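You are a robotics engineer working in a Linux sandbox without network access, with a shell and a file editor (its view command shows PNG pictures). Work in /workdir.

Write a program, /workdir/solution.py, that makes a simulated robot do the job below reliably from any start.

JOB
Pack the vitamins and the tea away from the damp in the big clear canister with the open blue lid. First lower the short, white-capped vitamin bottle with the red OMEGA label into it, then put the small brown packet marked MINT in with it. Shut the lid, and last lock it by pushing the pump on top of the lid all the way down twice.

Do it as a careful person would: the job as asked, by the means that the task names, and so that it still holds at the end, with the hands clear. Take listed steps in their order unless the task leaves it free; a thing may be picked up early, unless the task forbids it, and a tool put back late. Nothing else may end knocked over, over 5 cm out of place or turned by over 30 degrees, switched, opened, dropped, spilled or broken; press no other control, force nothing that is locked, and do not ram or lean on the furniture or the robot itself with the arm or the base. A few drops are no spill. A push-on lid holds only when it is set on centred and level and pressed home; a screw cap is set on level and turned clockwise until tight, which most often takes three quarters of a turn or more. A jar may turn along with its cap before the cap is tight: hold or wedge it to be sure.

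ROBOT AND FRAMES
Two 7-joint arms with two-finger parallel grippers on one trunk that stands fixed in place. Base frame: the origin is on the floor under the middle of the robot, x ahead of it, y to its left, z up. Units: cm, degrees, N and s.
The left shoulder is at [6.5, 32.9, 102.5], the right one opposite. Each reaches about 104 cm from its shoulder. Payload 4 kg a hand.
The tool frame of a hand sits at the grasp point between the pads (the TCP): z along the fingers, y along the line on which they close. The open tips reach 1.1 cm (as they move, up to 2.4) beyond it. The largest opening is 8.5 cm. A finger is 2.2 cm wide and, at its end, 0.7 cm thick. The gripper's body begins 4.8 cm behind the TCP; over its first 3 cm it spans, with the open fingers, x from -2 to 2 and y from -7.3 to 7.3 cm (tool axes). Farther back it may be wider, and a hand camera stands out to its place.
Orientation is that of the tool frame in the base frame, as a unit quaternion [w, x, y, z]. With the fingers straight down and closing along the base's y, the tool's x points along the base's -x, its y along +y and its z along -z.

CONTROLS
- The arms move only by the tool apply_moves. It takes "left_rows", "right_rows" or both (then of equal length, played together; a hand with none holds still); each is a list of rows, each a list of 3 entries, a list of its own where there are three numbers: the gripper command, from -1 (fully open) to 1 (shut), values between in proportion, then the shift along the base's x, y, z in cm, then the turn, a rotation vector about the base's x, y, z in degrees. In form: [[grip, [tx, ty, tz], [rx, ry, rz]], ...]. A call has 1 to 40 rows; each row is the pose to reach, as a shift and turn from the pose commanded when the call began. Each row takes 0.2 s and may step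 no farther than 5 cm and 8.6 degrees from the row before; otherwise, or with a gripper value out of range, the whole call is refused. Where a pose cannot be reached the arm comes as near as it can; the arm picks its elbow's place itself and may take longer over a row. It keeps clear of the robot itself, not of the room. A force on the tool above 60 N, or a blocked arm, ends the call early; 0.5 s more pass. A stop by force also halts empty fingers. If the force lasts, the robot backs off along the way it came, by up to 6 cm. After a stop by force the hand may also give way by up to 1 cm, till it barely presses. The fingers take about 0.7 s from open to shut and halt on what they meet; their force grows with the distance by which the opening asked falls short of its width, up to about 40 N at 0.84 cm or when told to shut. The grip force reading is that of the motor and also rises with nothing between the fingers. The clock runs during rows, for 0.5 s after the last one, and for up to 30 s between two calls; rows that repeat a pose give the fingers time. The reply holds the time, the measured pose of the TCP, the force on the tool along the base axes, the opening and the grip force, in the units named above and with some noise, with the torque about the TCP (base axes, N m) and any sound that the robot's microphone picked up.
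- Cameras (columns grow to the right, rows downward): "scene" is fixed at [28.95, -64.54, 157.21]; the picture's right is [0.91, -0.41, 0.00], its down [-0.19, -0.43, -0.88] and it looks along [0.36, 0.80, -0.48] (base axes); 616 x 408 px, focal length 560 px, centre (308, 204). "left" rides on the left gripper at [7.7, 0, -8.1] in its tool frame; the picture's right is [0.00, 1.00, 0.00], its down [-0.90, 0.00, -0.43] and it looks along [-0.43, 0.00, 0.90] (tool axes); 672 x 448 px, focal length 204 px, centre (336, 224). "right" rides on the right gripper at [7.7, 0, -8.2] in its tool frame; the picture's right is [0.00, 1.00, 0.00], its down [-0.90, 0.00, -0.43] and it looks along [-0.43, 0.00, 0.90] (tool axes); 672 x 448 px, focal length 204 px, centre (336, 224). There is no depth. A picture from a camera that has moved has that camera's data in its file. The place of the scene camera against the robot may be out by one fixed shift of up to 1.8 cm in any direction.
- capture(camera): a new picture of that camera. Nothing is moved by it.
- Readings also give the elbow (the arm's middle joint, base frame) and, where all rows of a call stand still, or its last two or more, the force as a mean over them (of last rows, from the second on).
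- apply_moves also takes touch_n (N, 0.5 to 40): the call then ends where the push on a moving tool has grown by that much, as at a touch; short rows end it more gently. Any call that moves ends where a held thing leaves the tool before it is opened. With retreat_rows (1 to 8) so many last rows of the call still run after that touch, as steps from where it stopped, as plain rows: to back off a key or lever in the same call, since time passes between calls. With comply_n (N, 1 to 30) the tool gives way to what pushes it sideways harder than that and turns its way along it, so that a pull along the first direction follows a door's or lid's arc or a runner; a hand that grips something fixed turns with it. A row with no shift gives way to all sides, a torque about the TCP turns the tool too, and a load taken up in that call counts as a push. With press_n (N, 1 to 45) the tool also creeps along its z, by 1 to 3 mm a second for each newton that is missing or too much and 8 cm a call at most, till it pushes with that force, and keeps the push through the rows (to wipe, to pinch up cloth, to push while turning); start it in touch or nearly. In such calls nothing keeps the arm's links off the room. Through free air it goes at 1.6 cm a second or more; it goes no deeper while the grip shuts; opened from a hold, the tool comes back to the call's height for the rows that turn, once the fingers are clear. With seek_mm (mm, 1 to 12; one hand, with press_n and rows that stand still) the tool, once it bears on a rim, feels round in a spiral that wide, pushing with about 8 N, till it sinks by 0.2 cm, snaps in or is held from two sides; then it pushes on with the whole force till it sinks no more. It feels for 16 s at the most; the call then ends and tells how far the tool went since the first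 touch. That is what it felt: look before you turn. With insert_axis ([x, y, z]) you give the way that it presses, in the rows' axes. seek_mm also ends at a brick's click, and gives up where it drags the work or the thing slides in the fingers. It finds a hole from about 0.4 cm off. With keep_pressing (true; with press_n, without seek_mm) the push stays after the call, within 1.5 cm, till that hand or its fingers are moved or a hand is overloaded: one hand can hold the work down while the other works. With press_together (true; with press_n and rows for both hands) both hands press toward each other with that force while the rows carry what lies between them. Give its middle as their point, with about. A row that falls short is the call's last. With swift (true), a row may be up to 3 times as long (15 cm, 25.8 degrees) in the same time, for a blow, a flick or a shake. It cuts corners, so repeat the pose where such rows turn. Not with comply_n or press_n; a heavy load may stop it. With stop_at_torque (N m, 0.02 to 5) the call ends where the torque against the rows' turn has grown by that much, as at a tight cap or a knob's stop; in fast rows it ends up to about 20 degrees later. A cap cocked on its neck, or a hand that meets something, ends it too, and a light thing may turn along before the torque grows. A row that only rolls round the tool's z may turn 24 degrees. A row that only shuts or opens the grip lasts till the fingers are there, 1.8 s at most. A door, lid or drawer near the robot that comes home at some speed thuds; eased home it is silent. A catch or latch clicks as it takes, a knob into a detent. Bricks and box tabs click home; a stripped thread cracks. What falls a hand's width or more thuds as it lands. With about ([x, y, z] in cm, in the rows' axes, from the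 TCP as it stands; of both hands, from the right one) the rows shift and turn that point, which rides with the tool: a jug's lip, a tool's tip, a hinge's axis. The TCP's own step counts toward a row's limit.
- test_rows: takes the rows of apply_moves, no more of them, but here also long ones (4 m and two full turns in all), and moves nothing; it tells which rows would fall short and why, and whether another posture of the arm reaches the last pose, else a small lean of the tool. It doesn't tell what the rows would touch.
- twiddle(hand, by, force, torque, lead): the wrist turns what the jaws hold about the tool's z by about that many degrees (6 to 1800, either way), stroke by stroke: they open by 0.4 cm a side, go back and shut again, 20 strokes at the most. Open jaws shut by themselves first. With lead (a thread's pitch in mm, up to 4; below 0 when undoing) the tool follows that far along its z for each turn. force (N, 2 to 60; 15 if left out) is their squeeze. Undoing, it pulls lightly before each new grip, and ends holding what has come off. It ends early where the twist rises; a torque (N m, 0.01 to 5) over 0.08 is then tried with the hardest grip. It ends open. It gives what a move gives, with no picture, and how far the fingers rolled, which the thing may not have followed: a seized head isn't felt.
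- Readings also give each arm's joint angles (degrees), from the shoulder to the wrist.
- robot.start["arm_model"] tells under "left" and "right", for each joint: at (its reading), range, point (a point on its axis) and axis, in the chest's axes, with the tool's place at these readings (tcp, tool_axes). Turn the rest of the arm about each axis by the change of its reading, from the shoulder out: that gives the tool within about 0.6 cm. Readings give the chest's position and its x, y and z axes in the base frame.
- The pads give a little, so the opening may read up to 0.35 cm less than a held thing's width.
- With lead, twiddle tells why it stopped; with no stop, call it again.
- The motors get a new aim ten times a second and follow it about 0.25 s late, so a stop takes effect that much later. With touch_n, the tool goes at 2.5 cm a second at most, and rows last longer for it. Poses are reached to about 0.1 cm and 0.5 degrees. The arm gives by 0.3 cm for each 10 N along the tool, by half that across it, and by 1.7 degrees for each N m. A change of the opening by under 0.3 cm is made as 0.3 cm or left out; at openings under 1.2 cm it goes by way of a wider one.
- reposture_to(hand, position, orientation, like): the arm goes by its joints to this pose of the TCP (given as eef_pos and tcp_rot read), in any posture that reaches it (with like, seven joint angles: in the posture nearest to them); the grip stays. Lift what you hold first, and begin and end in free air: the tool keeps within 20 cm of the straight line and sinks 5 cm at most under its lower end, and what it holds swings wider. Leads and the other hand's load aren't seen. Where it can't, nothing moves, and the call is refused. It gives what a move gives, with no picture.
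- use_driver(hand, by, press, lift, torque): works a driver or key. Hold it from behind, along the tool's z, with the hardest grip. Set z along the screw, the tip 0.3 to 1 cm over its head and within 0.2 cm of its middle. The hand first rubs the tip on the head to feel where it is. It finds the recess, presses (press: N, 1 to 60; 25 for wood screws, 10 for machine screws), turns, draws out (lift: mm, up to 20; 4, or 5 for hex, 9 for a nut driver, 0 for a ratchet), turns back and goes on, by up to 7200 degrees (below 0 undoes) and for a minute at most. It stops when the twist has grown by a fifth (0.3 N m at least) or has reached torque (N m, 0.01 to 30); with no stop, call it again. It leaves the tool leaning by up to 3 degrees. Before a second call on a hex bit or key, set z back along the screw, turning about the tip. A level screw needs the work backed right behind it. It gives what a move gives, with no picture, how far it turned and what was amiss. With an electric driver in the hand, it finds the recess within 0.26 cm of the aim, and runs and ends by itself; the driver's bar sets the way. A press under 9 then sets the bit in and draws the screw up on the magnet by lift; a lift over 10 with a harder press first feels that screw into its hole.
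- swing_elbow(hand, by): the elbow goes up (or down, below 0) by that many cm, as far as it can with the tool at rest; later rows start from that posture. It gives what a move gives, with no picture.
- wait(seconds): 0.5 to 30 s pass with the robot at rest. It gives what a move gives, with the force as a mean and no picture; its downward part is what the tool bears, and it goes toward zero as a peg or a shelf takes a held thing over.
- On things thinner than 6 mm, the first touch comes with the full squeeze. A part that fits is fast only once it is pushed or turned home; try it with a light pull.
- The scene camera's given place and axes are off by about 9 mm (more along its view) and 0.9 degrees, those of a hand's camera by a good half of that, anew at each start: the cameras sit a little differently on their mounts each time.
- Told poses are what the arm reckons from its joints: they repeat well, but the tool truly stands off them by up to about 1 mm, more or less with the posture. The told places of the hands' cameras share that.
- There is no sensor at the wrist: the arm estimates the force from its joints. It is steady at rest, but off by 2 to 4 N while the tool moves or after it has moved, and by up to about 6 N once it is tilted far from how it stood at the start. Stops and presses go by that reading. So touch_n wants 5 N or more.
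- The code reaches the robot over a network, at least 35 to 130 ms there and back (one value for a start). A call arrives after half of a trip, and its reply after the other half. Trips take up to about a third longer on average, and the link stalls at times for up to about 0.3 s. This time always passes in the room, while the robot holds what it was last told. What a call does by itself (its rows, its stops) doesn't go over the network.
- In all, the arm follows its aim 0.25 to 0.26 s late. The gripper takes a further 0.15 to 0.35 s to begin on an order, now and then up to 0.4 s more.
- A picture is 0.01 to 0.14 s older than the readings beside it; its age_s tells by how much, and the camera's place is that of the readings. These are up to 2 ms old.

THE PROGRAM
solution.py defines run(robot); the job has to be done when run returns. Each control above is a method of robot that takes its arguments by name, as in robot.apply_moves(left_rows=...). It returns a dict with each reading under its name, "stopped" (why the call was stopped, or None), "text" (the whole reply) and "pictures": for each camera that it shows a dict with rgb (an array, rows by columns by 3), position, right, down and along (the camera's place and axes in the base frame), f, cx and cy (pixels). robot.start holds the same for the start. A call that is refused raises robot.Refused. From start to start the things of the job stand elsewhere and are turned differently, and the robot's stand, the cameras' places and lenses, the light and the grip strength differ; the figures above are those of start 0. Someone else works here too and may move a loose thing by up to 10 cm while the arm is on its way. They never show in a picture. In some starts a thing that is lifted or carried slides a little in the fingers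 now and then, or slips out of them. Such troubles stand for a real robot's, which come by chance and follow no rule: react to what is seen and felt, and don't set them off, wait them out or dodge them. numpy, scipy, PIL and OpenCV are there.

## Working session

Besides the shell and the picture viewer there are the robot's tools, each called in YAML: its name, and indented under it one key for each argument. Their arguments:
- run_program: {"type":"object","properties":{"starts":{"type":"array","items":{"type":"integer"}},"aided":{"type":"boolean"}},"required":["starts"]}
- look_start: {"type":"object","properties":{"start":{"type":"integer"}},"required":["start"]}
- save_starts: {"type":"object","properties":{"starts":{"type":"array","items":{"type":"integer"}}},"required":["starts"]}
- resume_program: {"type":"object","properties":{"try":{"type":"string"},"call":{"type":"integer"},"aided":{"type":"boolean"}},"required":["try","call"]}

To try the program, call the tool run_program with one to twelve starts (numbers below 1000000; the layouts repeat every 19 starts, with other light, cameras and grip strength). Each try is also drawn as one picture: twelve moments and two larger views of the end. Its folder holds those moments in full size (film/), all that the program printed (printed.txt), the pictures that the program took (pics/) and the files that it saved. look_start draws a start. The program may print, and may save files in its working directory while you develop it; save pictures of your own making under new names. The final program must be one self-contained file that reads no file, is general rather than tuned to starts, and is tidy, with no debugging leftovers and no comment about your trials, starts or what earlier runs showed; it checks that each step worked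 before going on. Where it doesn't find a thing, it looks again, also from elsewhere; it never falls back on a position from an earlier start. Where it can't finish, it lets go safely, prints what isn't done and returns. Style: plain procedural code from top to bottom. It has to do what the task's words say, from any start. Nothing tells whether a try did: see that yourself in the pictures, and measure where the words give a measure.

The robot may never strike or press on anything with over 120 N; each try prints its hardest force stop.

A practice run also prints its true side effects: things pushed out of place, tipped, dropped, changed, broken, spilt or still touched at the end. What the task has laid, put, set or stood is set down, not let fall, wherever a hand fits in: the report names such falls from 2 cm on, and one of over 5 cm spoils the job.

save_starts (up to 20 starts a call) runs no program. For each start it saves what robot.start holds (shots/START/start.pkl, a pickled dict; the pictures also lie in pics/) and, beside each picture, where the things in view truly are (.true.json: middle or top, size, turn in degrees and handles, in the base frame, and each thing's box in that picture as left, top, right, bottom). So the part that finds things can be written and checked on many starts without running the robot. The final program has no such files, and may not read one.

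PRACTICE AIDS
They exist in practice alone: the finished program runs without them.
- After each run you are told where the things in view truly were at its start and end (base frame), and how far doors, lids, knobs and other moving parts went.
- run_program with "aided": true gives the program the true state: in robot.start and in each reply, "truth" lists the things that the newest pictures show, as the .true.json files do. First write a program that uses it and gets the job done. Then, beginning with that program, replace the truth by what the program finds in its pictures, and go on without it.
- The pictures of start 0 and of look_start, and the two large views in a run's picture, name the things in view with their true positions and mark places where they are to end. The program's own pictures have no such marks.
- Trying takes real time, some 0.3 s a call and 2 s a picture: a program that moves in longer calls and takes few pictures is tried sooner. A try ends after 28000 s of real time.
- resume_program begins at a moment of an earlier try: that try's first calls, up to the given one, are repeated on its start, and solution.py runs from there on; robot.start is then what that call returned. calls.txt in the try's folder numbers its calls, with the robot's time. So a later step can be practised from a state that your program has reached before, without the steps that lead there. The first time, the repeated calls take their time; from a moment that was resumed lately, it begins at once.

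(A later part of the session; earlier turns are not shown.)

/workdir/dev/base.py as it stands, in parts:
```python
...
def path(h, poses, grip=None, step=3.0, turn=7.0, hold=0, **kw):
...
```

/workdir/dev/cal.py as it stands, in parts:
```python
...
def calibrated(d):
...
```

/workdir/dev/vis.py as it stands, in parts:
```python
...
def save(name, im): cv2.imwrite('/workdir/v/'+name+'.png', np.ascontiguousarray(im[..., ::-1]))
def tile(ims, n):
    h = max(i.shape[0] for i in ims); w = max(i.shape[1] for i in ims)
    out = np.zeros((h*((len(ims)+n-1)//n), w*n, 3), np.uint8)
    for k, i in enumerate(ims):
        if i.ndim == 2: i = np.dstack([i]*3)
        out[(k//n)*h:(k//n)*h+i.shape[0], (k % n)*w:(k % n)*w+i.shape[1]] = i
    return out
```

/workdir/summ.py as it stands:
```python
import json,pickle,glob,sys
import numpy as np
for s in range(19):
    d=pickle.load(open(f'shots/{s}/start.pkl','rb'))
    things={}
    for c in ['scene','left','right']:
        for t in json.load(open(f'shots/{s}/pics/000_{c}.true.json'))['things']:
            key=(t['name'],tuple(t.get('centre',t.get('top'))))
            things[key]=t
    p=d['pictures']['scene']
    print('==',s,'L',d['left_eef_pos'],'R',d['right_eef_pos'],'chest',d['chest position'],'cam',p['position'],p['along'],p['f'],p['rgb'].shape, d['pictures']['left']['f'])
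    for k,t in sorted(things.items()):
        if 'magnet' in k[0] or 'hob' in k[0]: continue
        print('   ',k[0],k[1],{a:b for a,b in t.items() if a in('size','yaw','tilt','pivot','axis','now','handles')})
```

View /workdir/v/a.png

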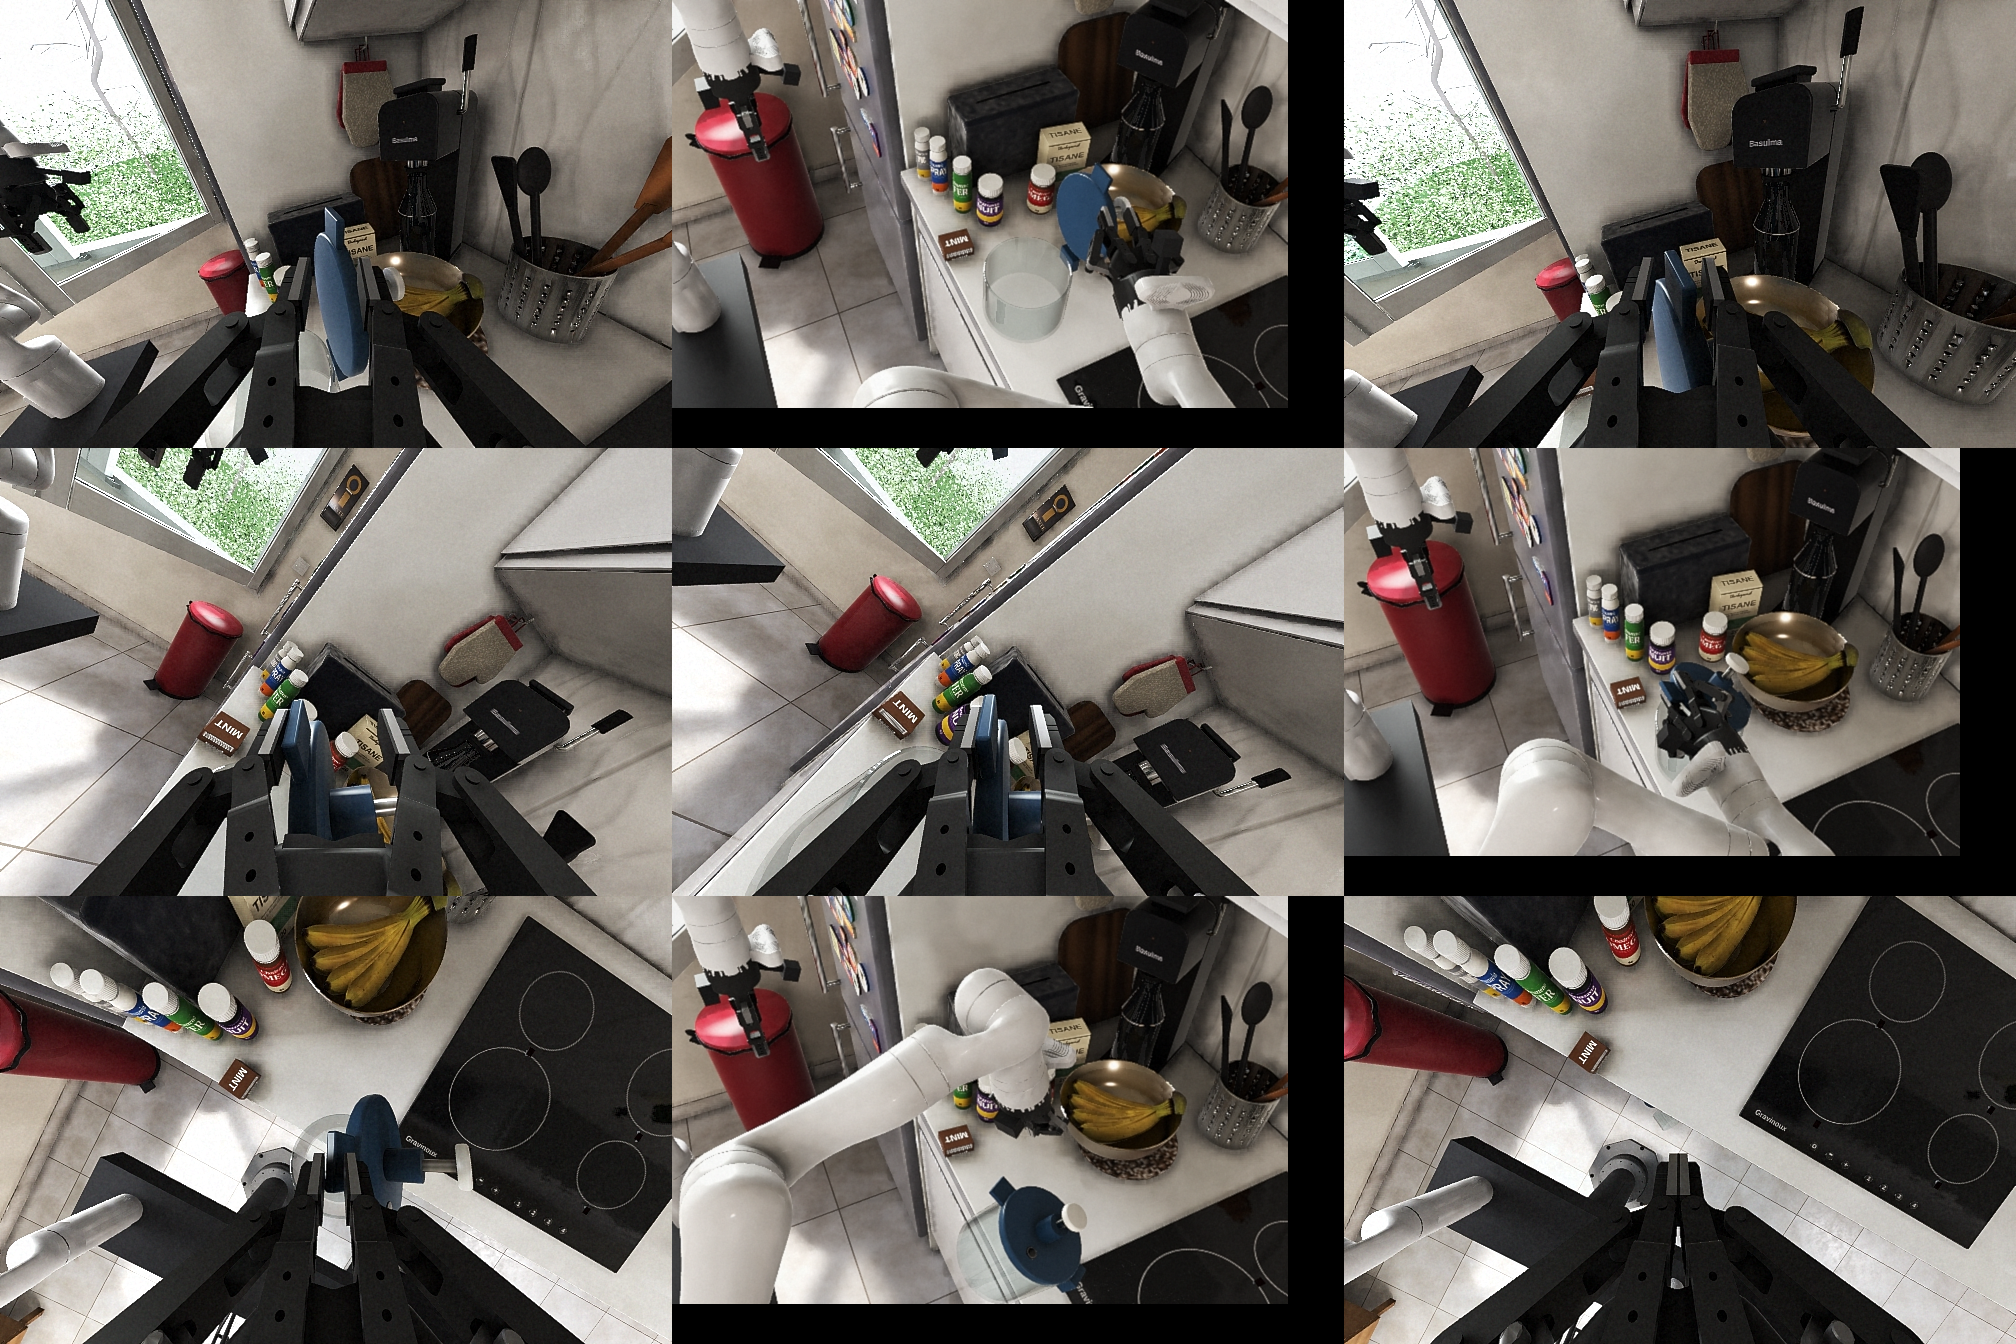

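```bash
cd /workdir && ls -la . dev runs && cat dev/base.py && cat dev/e4.py
```

```text
.:
total 44
drwxr-xr-x  8 agent agent 4096 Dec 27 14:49 .
drwxr-xr-x 22 root  root  4096 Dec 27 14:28 ..
drwxr-xr-x  2 agent agent 4096 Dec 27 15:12 dev
drwxr-xr-x  2 agent agent 4096 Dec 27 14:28 pics
drwxr-xr-x 13 agent agent 4096 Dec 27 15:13 runs
drwxr-xr-x 40 agent agent 4096 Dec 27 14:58 shots
-rw-r--r--  1 agent agent 5883 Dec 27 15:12 solution.py
drwxr-xr-x  3 agent agent 4096 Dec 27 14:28 start0
-rw-r--r--  1 agent agent  757 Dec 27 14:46 summ.py
drwxr-xr-x  2 agent agent 4096 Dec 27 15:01 v

dev:
total 48
drwxr-xr-x 2 agent agent 4096 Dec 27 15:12 .
drwxr-xr-x 8 agent agent 4096 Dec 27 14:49 ..
-rw-r--r-- 1 agent agent 4102 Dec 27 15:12 base.py
-rw-r--r-- 1 agent agent 4586 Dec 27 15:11 cal.py
-rw-r--r-- 1 agent agent  768 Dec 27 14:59 e1.py
-rw-r--r-- 1 agent agent 1299 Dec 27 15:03 e2.py
-rw-r--r-- 1 agent agent  557 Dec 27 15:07 e3.py
-rw-r--r-- 1 agent agent 1781 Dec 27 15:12 e4.py
-rw-r--r-- 1 agent agent 1011 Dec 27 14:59 kin.py
-rw-r--r-- 1 agent agent 1766 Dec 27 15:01 vis.py

runs:
total 52
drwxr-xr-x 13 agent agent 4096 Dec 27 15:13 .
drwxr-xr-x  8 agent agent 4096 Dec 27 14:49 ..
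drwxr-xr-x  4 agent agent 4096 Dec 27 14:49 002_start0
drwxr-xr-x  4 agent agent 4096 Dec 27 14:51 003_start1
drwxr-xr-x  4 agent agent 4096 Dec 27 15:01 005_start4
drwxr-xr-x  4 agent agent 4096 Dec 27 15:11 006_start6
drwxr-xr-x  4 agent agent 4096 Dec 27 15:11 007_start0
drwxr-xr-x  4 agent agent 4096 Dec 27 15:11 007_start10
drwxr-xr-x  4 agent agent 4096 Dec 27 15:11 007_start11
drwxr-xr-x  4 agent agent 4096 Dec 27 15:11 007_start12
drwxr-xr-x  4 agent agent 4096 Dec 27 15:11 007_start22
drwxr-xr-x  4 agent agent 4096 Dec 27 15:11 007_start30
drwxr-xr-x  4 agent agent 4096 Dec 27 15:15 008_start5
import numpy as np, cv2, pickle, time, os
from scipy.spatial.transform import Rotation as Rot
np.set_printoptions(precision=2, suppress=True, linewidth=200)
S = {}
def quat_R(q):
    return Rot.from_quat([q[1], q[2], q[3], q[0]]).as_matrix()
def R_quat(R):
    x, y, z, w = Rot.from_matrix(R).as_quat()
    return [float(w), float(x), float(y), float(z)]
def tool_R(yaw, tilt, roll=0):
    a, t = np.radians([yaw, tilt])
    z = np.array([np.sin(t)*np.cos(a), np.sin(t)*np.sin(a), -np.cos(t)])
    x = np.array([np.cos(t)*np.cos(a), np.cos(t)*np.sin(a), np.sin(t)])
    return np.column_stack([x, np.cross(z, x), z]) @ Rot.from_euler('z', roll, degrees=True).as_matrix()
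def init(robot):
    S['robot'] = robot; S['last'] = robot.start; S['grip'] = {'left': -1, 'right': -1}
    S['cmd'] = {h: pose(h) for h in ('left', 'right')}
    S['shots'] = []
def pose(h):
    r = S['last']
    return np.array(r[h + '_eef_pos'], float), quat_R(r[h + '_tcp_rot'])
def note(r):
    S['last'] = {**S['last'], **r}
    return r
def log(*a):
    print(*a, file=open('log.txt', 'a'))
def brief(h, tag=''):
    r = S['last']
    tr = [(t['name'][-4:], t.get('now', t.get('top'))) for t in r.get('truth', []) if t['name'].startswith('vacuum') and ('now' in t or 'top' in t)]
    log(tag, r['t'], r[h+'_eef_pos'], 'F', r[h+'_ft_force'], 'w', r[h+'_width'], r[h+'_finger_force'], 'q', np.round(r[h+'_joint angles']).astype(int), tr, (r['stopped'] or '')[:60], [l for l in r['text'].split('\n') if not l.startswith(('left', 'right_', 'right jo', 'chest', 't:', 'stopped'))])
def path(h, poses, grip=None, step=3.0, turn=7.0, hold=0, **kw):
    if grip is not None: S['grip'][h] = grip
    p, R = S['cmd'][h]
    pts = []
    for p1, R1 in poses:
        p1 = np.array(p1, float)
        rv = Rot.from_matrix(R1 @ R.T).as_rotvec()
        n = max(1, int(np.ceil(max(np.linalg.norm(p1-p)/step, np.degrees(np.linalg.norm(rv))/turn))))
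        pts += [(p + (p1-p)*k/n, Rot.from_rotvec(rv*k/n).as_matrix() @ R) for k in range(1, n+1)]
        p, R = p1, R1
    pts += [pts[-1]]*hold
    while pts:
        p0, R0 = S['cmd'][h]
        k = 0
        while k < min(40, len(pts)) and Rot.from_matrix(pts[k][1] @ R0.T).magnitude() < 2.6: k += 1
        chunk, pts = pts[:k], pts[k:]
        rows = [[S['grip'][h], (a-p0).tolist(), Rot.from_matrix(B @ R0.T).as_rotvec(degrees=True).tolist()] for a, B in chunk]
        r = note(S['robot'].apply_moves(**{h+'_rows': rows}, **kw))
        S['cmd'][h] = chunk[-1]
        p1, R1 = pose(h)
        if r['stopped'] or np.linalg.norm(p1-chunk[-1][0]) > 1.0 or Rot.from_matrix(R1 @ chunk[-1][1].T).magnitude() > 0.06:
            log('SHORT', h, r['stopped'], [l for l in r['text'].split('\n') if not l.startswith(('left_', 'right_', 'chest', 't:'))])
            S['cmd'][h] = pose(h)
            break
    return r
def go(h, p, R, **kw):
    return path(h, [(p, R)], **kw)
def shot(cam, tag=''):
    r = S['robot'].capture(camera=cam)
    note(r)
    pic = dict(r['pictures'][cam]); pic['tag'] = tag; pic['cam'] = cam
    pic['poses'] = {h: pose(h) for h in ('left', 'right')}
    pic['widths'] = {h: S['last'][h+'_width'] for h in ('left', 'right')}
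    pic['truth'] = r.get('truth')
    S['shots'].append(pic)
    return pic
def dump(name='shots.pkl'):
    pickle.dump(S['shots'], open(name, 'wb'))
def repost(h, p, R, like):
    r = note(S['robot'].reposture_to(hand=h, position=list(map(float,p)), orientation=R_quat(R), like=like))
    S['cmd'][h] = pose(h)
    return r
def home():
    for h, s in (('left', 1), ('right', -1)):
        go(h, (30, 30*s, 118), pose(h)[1])
        r = repost(h, (30, 30*s, 118), tool_R(0, 0), [0, -8, 0, 90, 0, 98, 0]); brief(h, 'home')
CAM = np.array([7.7, 0, -8.15])
def look(h, eye, target, yaw=None):
    d = np.array(target, float) - eye
    if yaw is None: yaw = np.degrees(np.arctan2(d[1], d[0]))
    tilt = np.degrees(np.arctan2(np.hypot(d[0], d[1]), -d[2])) + 25.5 - 12
    R = tool_R(yaw, tilt)
    return np.array(eye) - R @ CAM, R
def truth(name, src=None):
    return [t for t in (src or S['robot'].start['truth']) if t['name'] == name]
def run(robot):
    init(robot)
    C = np.array(truth('vacuum canister')[0]['top']); C[2] = 0
    home()
    h = 'right'
    piv = C + (8.4, 0, 103)
    def lid(a, back=0, psi=None):
        if psi is None: psi = np.interp(a, [40, 100], [90, 72])
        u = np.array([-np.cos(np.radians(a)), 0, np.sin(np.radians(a))])
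        z = np.array([np.cos(np.radians(psi)), np.sin(np.radians(psi)), 0])
        x = u - z*(u@z); x /= np.linalg.norm(x)
        n = np.array([u[2], 0, -u[0]])
        return piv + 17.4*u - 0.2*n + z*(-1.3-back), np.column_stack([x, np.cross(z, x), z])
    path(h, [((45, -25, 125), tool_R(40, 50)), lid(100, 8)], grip=0.3); brief(h); shot(h); shot('scene')
    go(h, *lid(100), hold=2); brief(h); shot(h)
    for a in (90, 80, 70, 60, 50):
        path(h, [lid(a+5), lid(a)], hold=2, step=1); brief(h, a)
    go(h, *lid(50), hold=5, grip=-0.3); brief(h, 'opened'); shot(h)
    go(h, *lid(50), hold=5, grip=0.3); brief(h, 'shut')
    for a in (40, 30, 20, 10, 5, 2, 0, -2):
        path(h, [lid(a+2), lid(a)], hold=2, step=1); brief(h, a)
    shot(h); shot('scene')
    go(h, *lid(-2, 8), hold=2); brief(h, 'out')
    R = tool_R(30, 20)
    path(h, [(C + (-12, -12, 120), tool_R(50, 50)), (C + (-5, -3, 122), R)], grip=1, hold=3); shot(h)
    tip = np.array([0, 0, 0]) - R[:, 2]*2.4 + R[:, 0]*1.0
    for z in np.arange(112, 106.9, -0.4):
        go(h, C + (0, 0, z) + tip, R, hold=2, touch_n=40); brief(h, 'z %.1f' % z)
        if S['last']['stopped']: break
    shot('scene')
    go(h, C + (0, 0, 113) + tip, R, hold=2); brief(h, 'up')
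    go(h, C + (0, 0, 106) + tip, R, touch_n=35, step=0.3); brief(h, 'down')
    go(h, C + (0, 0, 113) + tip, R, hold=2); brief(h, 'up')
    go(h, C + (-10, -5, 120) + tip, R, hold=2); brief(h, 'up'); shot(h)
    dump()
```

```bash
cd /workdir && cat dev/kin.py dev/vis.py dev/cal.py dev/e3.py; cat shots/0/pics/*right*.true.json | head -c 3000
```

```text
import numpy as np, pickle
from scipy.spatial.transform import Rotation as Rot
def fk(m, q, chest):
    R = np.eye(3); t = np.zeros(3); pts = []; axs = []
    for a, p, ax, qi in zip(m['at'], m['point'], m['axis'], q):
        p = np.array(p); ax = np.array(ax)/np.linalg.norm(ax)
        pts.append(R@p + t + chest); axs.append(R@ax)
        Ri = Rot.from_rotvec(ax*np.radians(qi-a)).as_matrix()
        t = t + R@(p - Ri@p); R = R@Ri
    return R@np.array(m['tcp']) + t + chest, R@np.array(m['tool_axes']).T, np.array(pts), np.array(axs)
if __name__ == '__main__':
    np.set_printoptions(precision=2, suppress=True)
    for s in (0,1,9):
        d = pickle.load(open(f'shots/{s}/start.pkl', 'rb'))
        for h in ('left','right'):
            for q in ([0]*7,[0,0,0,90,0,90,0],[20,10,0,90,0,60,0],[0,10,0,90,0,60,30]):
                p,R,pts,axs = fk(d['arm_model'][h], q, np.array(d['chest position']))
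                print(s,h,q,p,R[:,0],R[:,2])
                if not any(q) and s==0: print(pts, axs)
import numpy as np, cv2, pickle
def proj(pic, P):
    d = np.asarray(P, float) - pic['position']
    z = d @ pic['along']
    return np.stack([pic['cx'] + pic['f']*(d@pic['right'])/z, pic['cy'] + pic['f']*(d@pic['down'])/z], -1)
def ortho(pic, O, U, V, ur, vr, s=40, gamma=0.6, grid=1):
    u = np.arange(ur[0], ur[1], 1/s); v = np.arange(vr[0], vr[1], 1/s)
    uu, vv = np.meshgrid(u, v)
    px = proj(pic, np.array(O) + uu[..., None]*np.array(U) + vv[..., None]*np.array(V)).astype(np.float32) - 0.5
    im = cv2.remap(pic['rgb'], px[..., 0], px[..., 1], cv2.INTER_CUBIC)
    im = (255*(im/255.)**gamma).astype(np.uint8)
    if grid:
        ov = im.copy()
        for a in range(int(ur[0]), int(ur[1])+1, grid):
            x = int((a-ur[0])*s); cv2.line(ov, (x, 0), (x, im.shape[0]), (255, 0, 0) if a % 5 == 0 else (0, 200, 255), 1)
            cv2.putText(im, str(a), (x+2, 12), 0, 0.4, (255, 255, 0), 1); cv2.putText(ov, str(a), (x+2, 12), 0, 0.4, (255, 255, 0), 1)
        for a in range(int(vr[0]), int(vr[1])+1, grid):
            y = int((a-vr[0])*s); cv2.line(ov, (0, y), (im.shape[1], y), (255, 0, 0) if a % 5 == 0 else (0, 200, 255), 1)
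            cv2.putText(im, str(a), (2, y-2), 0, 0.4, (255, 255, 0), 1); cv2.putText(ov, str(a), (2, y-2), 0, 0.4, (255, 255, 0), 1)
        im = cv2.addWeighted(im, 0.65, ov, 0.35, 0)
    return im
def save(name, im): cv2.imwrite('/workdir/v/'+name+'.png', np.ascontiguousarray(im[..., ::-1]))
def tile(ims, n):
    h = max(i.shape[0] for i in ims); w = max(i.shape[1] for i in ims)
    out = np.zeros((h*((len(ims)+n-1)//n), w*n, 3), np.uint8)
    for k, i in enumerate(ims):
        if i.ndim == 2: i = np.dstack([i]*3)
        out[(k//n)*h:(k//n)*h+i.shape[0], (k % n)*w:(k % n)*w+i.shape[1]] = i
    return out
import sys,time; sys.path.insert(0,'/workdir/dev')
from vis import *
from scipy.spatial.transform import Rotation as Rot
from scipy.optimize import least_squares
np.set_printoptions(precision=3,suppress=True,linewidth=200)
mask=np.full((448,672),255,np.uint8)
cv2.fillPoly(mask,[np.array([(0,370),(140,290),(215,235),(275,235),(265,355),(400,355),(390,235),(450,235),(530,290),(672,370),(672,448),(0,448)])],0)
def load(d):
    sh=[s for s in pickle.load(open(f'/workdir/runs/{d}/shots.pkl','rb')) if s['cam']=='right']
    for s in sh:
        s['R']=np.column_stack([s['right'],s['down'],s['along']])
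        s['K']=np.array([[s['f'],0,s['cx']-0.5],[0,s['f'],s['cy']-0.5],[0,0,1]])
        s['g']=cv2.cvtColor(s['rgb'],cv2.COLOR_RGB2GRAY)
    return sh
def sift_matches(sh):
    sift=cv2.SIFT_create(contrastThreshold=0.02, enable_precise_upscale=True)
    for s in sh:
        k,d=sift.detectAndCompute((255*(s['g']/255.)**0.7).astype(np.uint8),mask)
        s['kp']=np.array([x.pt for x in k]); s['ds']=np.sqrt(d/d.sum(1,keepdims=True)); s['sz']=np.array([x.size for x in k])
    M=[]
    for i in range(len(sh)):
        for j in range(i+1,len(sh)):
            a,b=sh[i],sh[j]
            D=np.sqrt(np.maximum(2-2*a['ds']@b['ds'].T,0))
            o=np.argsort(D,1)[:,:2]; r=np.arange(len(D))
            ok=(D[r,o[:,0]]<0.8*D[r,o[:,1]])&(D.argmin(0)[o[:,0]]==r)&(a['sz']<8)
            M+=[(i,j,*a['kp'][u],*b['kp'][o[u,0]]) for u in r[ok]]
    return np.array(M)
def lk_matches(sh,heights=(92,101,0)):
    M=[]
    for i,a in enumerate(sh):
        c=cv2.goodFeaturesToTrack((255*(a['g']/255.)**0.6).astype(np.uint8),400,0.01,6,mask=mask,blockSize=5)
        for j,b in enumerate(sh):
            if j==i or abs(i-j)>3: continue
            best=np.full(len(c),0.93); out=np.zeros((len(c),2))
            for z in heights:
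                T=np.eye(3)+np.outer(a['position']-b['position'],[0,0,1])/(z-a['position'][2])
                H=b['K']@b['R'].T@T@a['R']@np.linalg.inv(a['K'])
                w=cv2.warpPerspective(b['g'],H,(672,448),flags=cv2.INTER_CUBIC|cv2.WARP_INVERSE_MAP)
                q,st,_=cv2.calcOpticalFlowPyrLK(a['g'],w,c,None,winSize=(13,13),maxLevel=2)
                qb=cv2.perspectiveTransform(q,H)[:,0]
                for k in np.flatnonzero(st[:,0]&(np.linalg.norm(q-c,axis=2)[:,0]<14)&(qb>6).all(1)&(qb<[666,442]).all(1)):
                    if not mask[int(qb[k,1]),int(qb[k,0])]: continue
                    n=cv2.matchTemplate(cv2.getRectSubPix(a['g'],(13,13),tuple(c[k,0].tolist())),cv2.getRectSubPix(w,(13,13),tuple(q[k,0].tolist())),cv2.TM_CCOEFF_NORMED)[0,0]
                    if n>best[k]: best[k]=n; out[k]=qb[k]
            M+=[(i,j,*c[k,0],*out[k]) for k in np.flatnonzero(best>0.93)]
    return np.array(M)
def solve(sh,M,n=6):
    I=M[:,0].astype(int); J=M[:,1].astype(int)
    Ki=np.linalg.inv(sh[0]['K'])
    A=np.c_[M[:,2:4],np.ones(len(M))]@Ki.T; B=np.c_[M[:,4:6],np.ones(len(M))]@Ki.T
    Rs=np.array([s['R'] for s in sh]); Ps=np.array([s['position'] for s in sh])
    def res(x):
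        R=Rs@Rot.from_rotvec(x[3:6]/57.3).as_matrix(); P=Ps+Rs@x[:3]
        def und(n):
            if len(x)==6: return n
            n=n.copy(); n[:,:2]*=(1+x[6]*0.01+x[7]*0.01*(n[:,:2]**2).sum(1))[:,None]; return n
        ra=np.einsum('nij,nj->ni',R[I],und(A)); rb=np.einsum('nij,nj->ni',R[J],und(B)); b=P[J]-P[I]
        e=np.einsum('ni,ni->n',np.cross(ra,rb),b)
        ga=np.einsum('nji,nj->ni',R[I],np.cross(rb,b))[:,:2]; gb=np.einsum('nji,nj->ni',R[J],np.cross(b,ra))[:,:2]
        return 204*e/np.sqrt((ga**2).sum(1)+(gb**2).sum(1))
    x=np.zeros(n)
    for sc in (3,1,0.3):
        r=least_squares(res,x,loss='cauchy',f_scale=sc); x=r.x
    e=res(x); inl=abs(e)<1.5
    return x,inl.sum(),len(e),np.median(abs(e[inl])).round(2),np.sqrt(np.diag(np.linalg.inv(r.jac.T@r.jac)))*0.3
if __name__=='__main__':
    for s in (0,11,12,22,30,10):
        sh=load(f'007_start{s}')
        for f in (sift_matches,lk_matches):
            t=time.time(); M=f(sh); t=time.time()-t
            print(s,f.__name__[:3],'%.1f'%t,*solve(sh,M)); print('         ',*solve(sh,M,8)[:4])
def calibrated(d):
    import os
    f=f'/workdir/runs/{d}/cal.pkl'
    if os.path.exists(f): return pickle.load(open(f,'rb'))
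    sh=load(d); x=solve(sh,np.vstack([sift_matches(sh),lk_matches(sh)]))[0]
    for s in sh:
        s['position']=s['position']+s['R']@x[:3]; s['R']=s['R']@Rot.from_rotvec(x[3:]/57.3).as_matrix()
        s['right'],s['down'],s['along']=s['R'].T
        for k in ('kp','ds','sz'): s.pop(k,None)
    pickle.dump(sh,open(f,'wb'))
    return sh
def run(robot):
    init(robot)
    C = np.array(truth('vacuum canister')[0]['top']); C[2] = 0
    home()
    h = 'right'
    go(h, (35, -8, 120), tool_R(15, 60), hold=2); shot(h, 'survey')
    for eye, yaw, tilt in [((-18, -6, 127), 30, 50), ((-16, 6, 127), 10, 50), ((-13, 16, 127), -30, 45), ((-7, 12, 128), 10, 28), ((-6, 8, 126), 60, 25), ((-4, -3, 124), 90, 28), ((1, -14, 126), 80, 50), ((-10, -8, 124), 10, 25)]:
        R = tool_R(yaw, tilt)
        go(h, C + eye - R @ CAM, R, hold=2); brief(h); p = shot(h, str(eye))
    shot('scene')
    dump()
{"time_s": 0.0, "things": [{"name": "vitamin bottle", "centre": [76.8, 20.9, 96.2], "size": [5.2, 5.2, 10.5], "yaw": 94.0, "tilt": 0, "foot_top_z": [91.0, 101.5], "box": [571, 344, 638, 408]}, {"name": "vacuum canister", "top": [64.5, -3.0, 91.5], "size": [10.0, 10.0], "yaw": -90.0}, {"name": "mint packet", "centre": [65.3, 10.1, 92.2], "size": [6.0, 5.0, 2.5], "yaw": -19.0, "tilt": 0, "foot_top_z": [91.0, 93.5], "box": [524, 303, 575, 334]}, {"name": "vacuum canister lid", "centre": [74.5, -3.0, 111.5], "handles": [[75.8, -3.0, 120.4]], "moves": "turns", "axis": [0.0, 1.0, 0.0], "pivot": [72.9, -3.0, 103.0], "now": 100.0, "shut_open": [0.0, 100.0], "box": [493, 411, 539, 448]}, {"name": "vacuum canister pump", "centre": [81.6, -3.0, 110.0], "moves": "slides", "axis": [-0.98, 0.0, 0.17], "now": -0.0, "shut_open": [0.0, 2.5]}, {"name": "vitamin bottle", "centre": [60.2, 35.5, 97.5], "size":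 [3.4, 3.4, 13.0], "yaw": -40.0, "tilt": 0, "foot_top_z": [91.0, 104.0]}, {"name": "throat spray bottle", "centre": [61.5, 30.0, 98.2], "size": [3.4, 3.4, 14.5], "yaw": -40.0, "tilt": 0, "foot_top_z": [91.0, 105.5], "box": [639, 296, 672, 326]}, {"name": "fridge magnet", "centre": [54.1, 55.5, 105.0], "size": [6.5, 6.5, 0.7], "yaw": -90.0, "tilt": 90, "foot_top_z": [101.3, 108.7]}, {"name": "fridge magnet", "centre": [54.1, 58.0, 120.6], "size": [5.8, 5.8, 0.7], "yaw": -90.0, "tilt": 90, "foot_top_z": [117.3, 123.8]}, {"name": "vitamin bottle", "centre": [64.0, 23.5, 97.7], "size": [3.8, 3.8, 13.5], "yaw": -40.0, "tilt": 0, "foot_top_z": [91.0, 104.5], "box": [600, 305, 672, 366]}, {"name": "hob power key", "centre": [65.1, -34.8, 91.6], "handles": [[65.1, -34.8, 91.8]], "moves": "slides", "axis": [0.0, 0.0, -1.0], "now": -0.0, "shut_open": [0.0, 0.2], "box": [326, 314, 334, 321]}, {"name": "fridge magnet", "centre": [54.1, 63.6, 105.0], "size": [7.5, 6.5, 0.7], "yaw": -90.0, "tilt": 90, "foot_top_z": [101.3, 108.7]}, {"name": "hob minus key", "centre": [65.1, -38.8, 91.6], "handles": [[65.1, -38.8, 91.8]], "moves": "slides", "axis": [0.0, 0.0, -1.0], "now": -0.0, "shut_open": [0.0, 0.2], "box": [306, 314, 315, 321]}, {"name": "fridge magnet", "centre": [54.1, 53.8, 89.0], "size": [4.5, 7.5, 0.7], "yaw": -90.0, "tilt": 90, "foot_top_z": [85.1, 92.9]}, {"name": "hob plus key", "centre": [65.1, -42.8, 91.6], "handles": [[65.1, -42.8, 91.8]], "moves": "slides", "axis": [0.0, 0.0, -1.0], "now": -0.0, "shut_open": [0.0, 0.2], "box": [287, 314, 296, 321]}, {"name": "fridge magnet", "centre": [54.1, 64.9, 121.2], "size": [6.4, 5.5, 0.7], "yaw": -90.0, "tilt": 90, "foot_top_z": [118.2, 124.1]}]}
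```

View /workdir/start0/pics/000_scene.png

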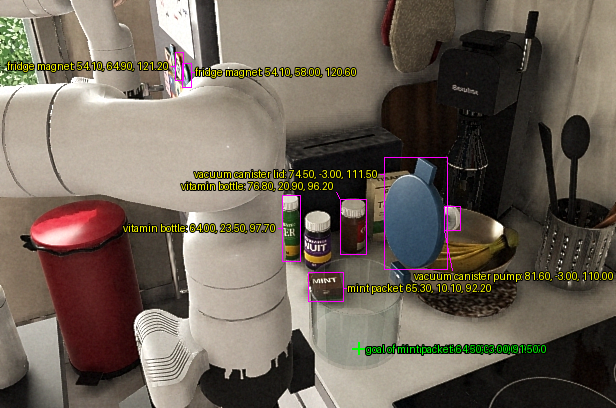

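```bash
cd /workdir && cat > dev/t1.py <<'E'
import sys; sys.path.insert(0,'/workdir/dev')
from cal import *
sh=calibrated('007_start0')
save('a',tile([s['rgb'] for s in sh[:9]],3))
E
python3 dev/t1.py; python3 summ.py | head -60
```

```text
== 0 L [37.3, 33.5, 112.92] R [37.34, -33.54, 112.91] chest [0.01, 0.01, 102.48] cam [ 28.95 -64.54 157.21] [ 0.3595  0.8025 -0.4762] 560.5 (408, 616, 3) 203.7
    mint packet (65.3, 10.1, 92.2) {'size': [6.0, 5.0, 2.5], 'yaw': -19.0, 'tilt': 0}
    throat spray bottle (61.5, 30.0, 98.2) {'size': [3.4, 3.4, 14.5], 'yaw': -40.0, 'tilt': 0}
    vacuum canister (64.5, -3.0, 91.5) {'size': [10.0, 10.0], 'yaw': -90.0}
    vacuum canister lid (74.5, -3.0, 111.5) {'handles': [[75.8, -3.0, 120.4]], 'axis': [0.0, 1.0, 0.0], 'pivot': [72.9, -3.0, 103.0], 'now': 100.0}
    vacuum canister pump (81.6, -3.0, 110.0) {'axis': [-0.98, 0.0, 0.17], 'now': -0.0}
    vitamin bottle (60.2, 35.5, 97.5) {'size': [3.4, 3.4, 13.0], 'yaw': -40.0, 'tilt': 0}
    vitamin bottle (64.0, 23.5, 97.7) {'size': [3.8, 3.8, 13.5], 'yaw': -40.0, 'tilt': 0}
    vitamin bottle (76.8, 20.9, 96.2) {'size': [5.2, 5.2, 10.5], 'yaw': 94.0, 'tilt': 0}
== 1 L [37.36, 33.54, 112.94] R [37.3, -33.51, 112.88] chest [0.0, 0.01, 102.49] cam [ 43.56 -62.32 167.82] [ 0.1765  0.6899 -0.7021] 477.1 (408, 616, 3) 203.7
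    mint packet (63.4, 5.0, 92.2) {'size': [6.0, 5.0, 2.5], 'yaw': -106.0, 'tilt': 0}
    throat spray bottle (61.5, 25.0, 98.2) {'size': [3.4, 3.4, 14.5], 'yaw': -40.0, 'tilt': 0}
    vacuum canister (64.5, -8.0, 91.5) {'size': [10.0, 10.0], 'yaw': -90.0}
    vacuum canister lid (74.5, -8.0, 111.5) {'handles': [[75.8, -8.0, 120.4]], 'axis': [0.0, 1.0, 0.0], 'pivot': [72.9, -8.0, 103.0], 'now': 100.0}
    vacuum canister pump (81.6, -8.0, 110.0) {'axis': [-0.98, 0.0, 0.17], 'now': -0.0}
    vitamin bottle (60.2, 30.5, 97.5) {'size': [3.4, 3.4, 13.0], 'yaw': -40.0, 'tilt': 0}
    vitamin bottle (64.0, 18.5, 97.7) {'size': [3.8, 3.8, 13.5], 'yaw': -40.0, 'tilt': 0}
    vitamin bottle (78.8, 12.2, 96.2) {'size': [5.2, 5.2, 10.5], 'yaw': -40.0, 'tilt': 0}
== 2 L [37.37, 33.55, 112.96] R [37.37, -33.45, 112.96] chest [0.01, 0.0, 102.48] cam [ 37.72 -60.2  166.01] [ 0.1972  0.7689 -0.6082] 560.5 (408, 616, 3) 203.7
    mint packet (59.4, 10.2, 92.2) {'size': [6.0, 5.0, 2.5], 'yaw': -9.0, 'tilt': 0}
    throat spray bottle (56.5, 30.0, 98.2) {'size': [3.4, 3.4, 14.5], 'yaw': -40.0, 'tilt': 0}
    vacuum canister (59.5, -3.0, 91.5) {'size': [10.0, 10.0], 'yaw': -90.0}
    vacuum canister lid (69.5, -3.0, 111.5) {'handles': [[70.8, -3.0, 120.4]], 'axis': [0.0, 1.0, 0.0], 'pivot': [67.9, -3.0, 103.0], 'now': 100.0}
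    vacuum canister pump (76.6, -3.0, 110.0) {'axis': [-0.98, 0.0, 0.17], 'now': -0.0}
    vitamin bottle (55.2, 35.5, 97.5) {'size': [3.4, 3.4, 13.0], 'yaw': -40.0, 'tilt': 0}
    vitamin bottle (59.0, 23.5, 97.7) {'size': [3.8, 3.8, 13.5], 'yaw': -40.0, 'tilt': 0}
    vitamin bottle (73.8, 17.2, 96.2) {'size': [5.2, 5.2, 10.5], 'yaw': -40.0, 'tilt': 0}
== 3 L [37.35, 33.57, 112.93] R [37.37, -33.52, 112.92] chest [0.01, -0.02, 102.47] cam [  3.29 -54.15 203.75] [ 0.4267  0.5259 -0.7357] 560.5 (408, 616, 3) 203.7
    mint packet (61.1, 10.0, 92.2) {'size': [6.0, 5.0, 2.5], 'yaw': -103.0, 'tilt': 0}
    throat spray bottle (56.5, 30.0, 98.2) {'size': [3.4, 3.4, 14.5], 'yaw': -40.0, 'tilt': 0}
    vacuum canister (59.5, -3.0, 91.5) {'size': [10.0, 10.0], 'yaw': -90.0}
    vacuum canister lid (69.5, -3.0, 111.5) {'handles': [[70.8, -3.0, 120.4]], 'axis': [0.0, 1.0, 0.0], 'pivot': [67.9, -3.0, 103.0], 'now': 100.0}
    vacuum canister pump (76.6, -3.0, 110.0) {'axis': [-0.98, 0.0, 0.17], 'now': -0.0}
    vitamin bottle (55.2, 35.5, 97.5) {'size': [3.4, 3.4, 13.0], 'yaw': -40.0, 'tilt': 0}
    vitamin bottle (59.0, 23.5, 97.7) {'size': [3.8, 3.8, 13.5], 'yaw': -40.0, 'tilt': 0}
    vitamin bottle (62.8, 18.5, 96.5) {'size': [5.2, 5.2, 11.0], 'yaw': -40.0, 'tilt': 0}
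    vitamin bottle (73.8, 17.2, 96.2) {'size': [5.2, 5.2, 10.5], 'yaw': -40.0, 'tilt': 0}
== 4 L [37.37, 33.53, 112.93] R [37.32, -33.54, 112.9] chest [0.0, -0.01, 102.48] cam [ 70.57 -55.18 165.6 ] [-0.2889  0.6769 -0.677 ] 547.5 (408, 616, 3) 203.7
    mint packet (48.3, 7.2, 92.2) {'size': [6.0, 5.0, 2.5], 'yaw': 29.0, 'tilt': 0}
    throat spray bottle (51.5, 25.0, 98.2) {'size': [3.4, 3.4, 14.5], 'yaw': -40.0, 'tilt': 0}
    vacuum canister (54.5, -8.0, 91.5) {'size': [10.0, 10.0], 'yaw': -90.0}
    vacuum canister lid (64.5, -8.0, 111.5) {'handles': [[65.8, -8.0, 120.4]], 'axis': [0.0, 1.0, 0.0], 'pivot': [62.9, -8.0, 103.0], 'now': 100.0}
    vacuum canister pump (71.6, -8.0, 110.0) {'axis': [-0.98, 0.0, 0.17], 'now': -0.0}
    vitamin bottle (50.2, 30.5, 97.5) {'size': [3.4, 3.4, 13.0], 'yaw': -40.0, 'tilt': 0}
    vitamin bottle (54.0, 18.5, 97.7) {'size': [3.8, 3.8, 13.5], 'yaw': -40.0, 'tilt': 0}
    vitamin bottle (68.8, 12.2, 96.2) {'size': [5.2, 5.2, 10.5], 'yaw': -40.0, 'tilt': 0}
== 5 L [37.36, 33.58, 112.9] R [37.29, -33.52, 112.94] chest [0.01, -0.0, 102.47] cam [ 35.61 -47.44 178.82] [ 0.2717  0.6069 -0.7469] 560.5 (408, 616, 3) 203.7
    mint packet (58.4, 14.2, 92.2) {'size': [6.0, 5.0, 2.5], 'yaw': 173.0, 'tilt': 0}
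    throat spray bottle (61.5, 30.0, 98.2) {'size': [3.4, 3.4, 14.5], 'yaw': -40.0, 'tilt': 0}
    vacuum canister (64.5, -3.0, 91.5) {'size': [10.0, 10.0], 'yaw': -90.0}
    vacuum canister lid (74.5, -3.0, 111.5) {'handles': [[75.8, -3.0, 120.4]], 'axis': [0.0, 1.0, 0.0], 'pivot': [72.9, -3.0, 103.0], 'now': 100.0}
    vacuum canister pump (81.6, -3.0, 110.0) {'axis': [-0.98, 0.0, 0.17], 'now': -0.0}
    vitamin bottle (60.2, 35.5, 97.5) {'size': [3.4, 3.4, 13.0], 'yaw': -40.0, 'tilt': 0}
    vitamin bottle (64.0, 23.5, 97.7) {'size': [3.8, 3.8, 13.5], 'yaw': -40.0, 'tilt': 0}
    vitamin bottle (78.8, 17.2, 96.2) {'size': [5.2, 5.2, 10.5], 'yaw': -40.0, 'tilt': 0}
== 6 L [37.32, 33.5, 112.93] R [37.3, -33.54, 112.89] chest [-0.0, 0.01, 102.48] cam [ 35.99 -59.81 165.65] [ 0.2296  0.7415 -0.6305] 560.5 (408, 616, 3) 203.7
    mint packet (56.0, 6.0, 92.2) {'size': [6.0, 5.0, 2.5], 'yaw': -90.0, 'tilt': 0}
    throat spray bottle (56.5, 25.0, 98.2) {'size': [3.4, 3.4, 14.5], 'yaw': -40.0, 'tilt': 0}
    vacuum canister (59.5, -8.0, 91.5) {'size': [10.0, 10.0], 'yaw': -90.0}
    vacuum canister lid (69.5, -8.0, 111.5) {'handles': [[70.8, -8.0, 120.4]], 'axis': [0.0, 1.0, 0.0], 'pivot': [67.9, -8.0, 103.0], 'now': 100.0}Traceback (most recent call last):
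  File "/workdir/summ.py", line 14, in <module>
    print('   ',k[0],k[1],{a:b for a,b in t.items() if a in('size','yaw','tilt','pivot','axis','now','handles')})
    ~~~~~^^^^^^^^^^^^^^^^^^^^^^^^^^^^^^^^^^^^^^^^^^^^^^^^^^^^^^^^^^^^^^^^^^^^^^^^^^^^^^^^^^^^^^^^^^^^^^^^^^^^^^^^
BrokenPipeError: [Errno 32] Broken pipe
```

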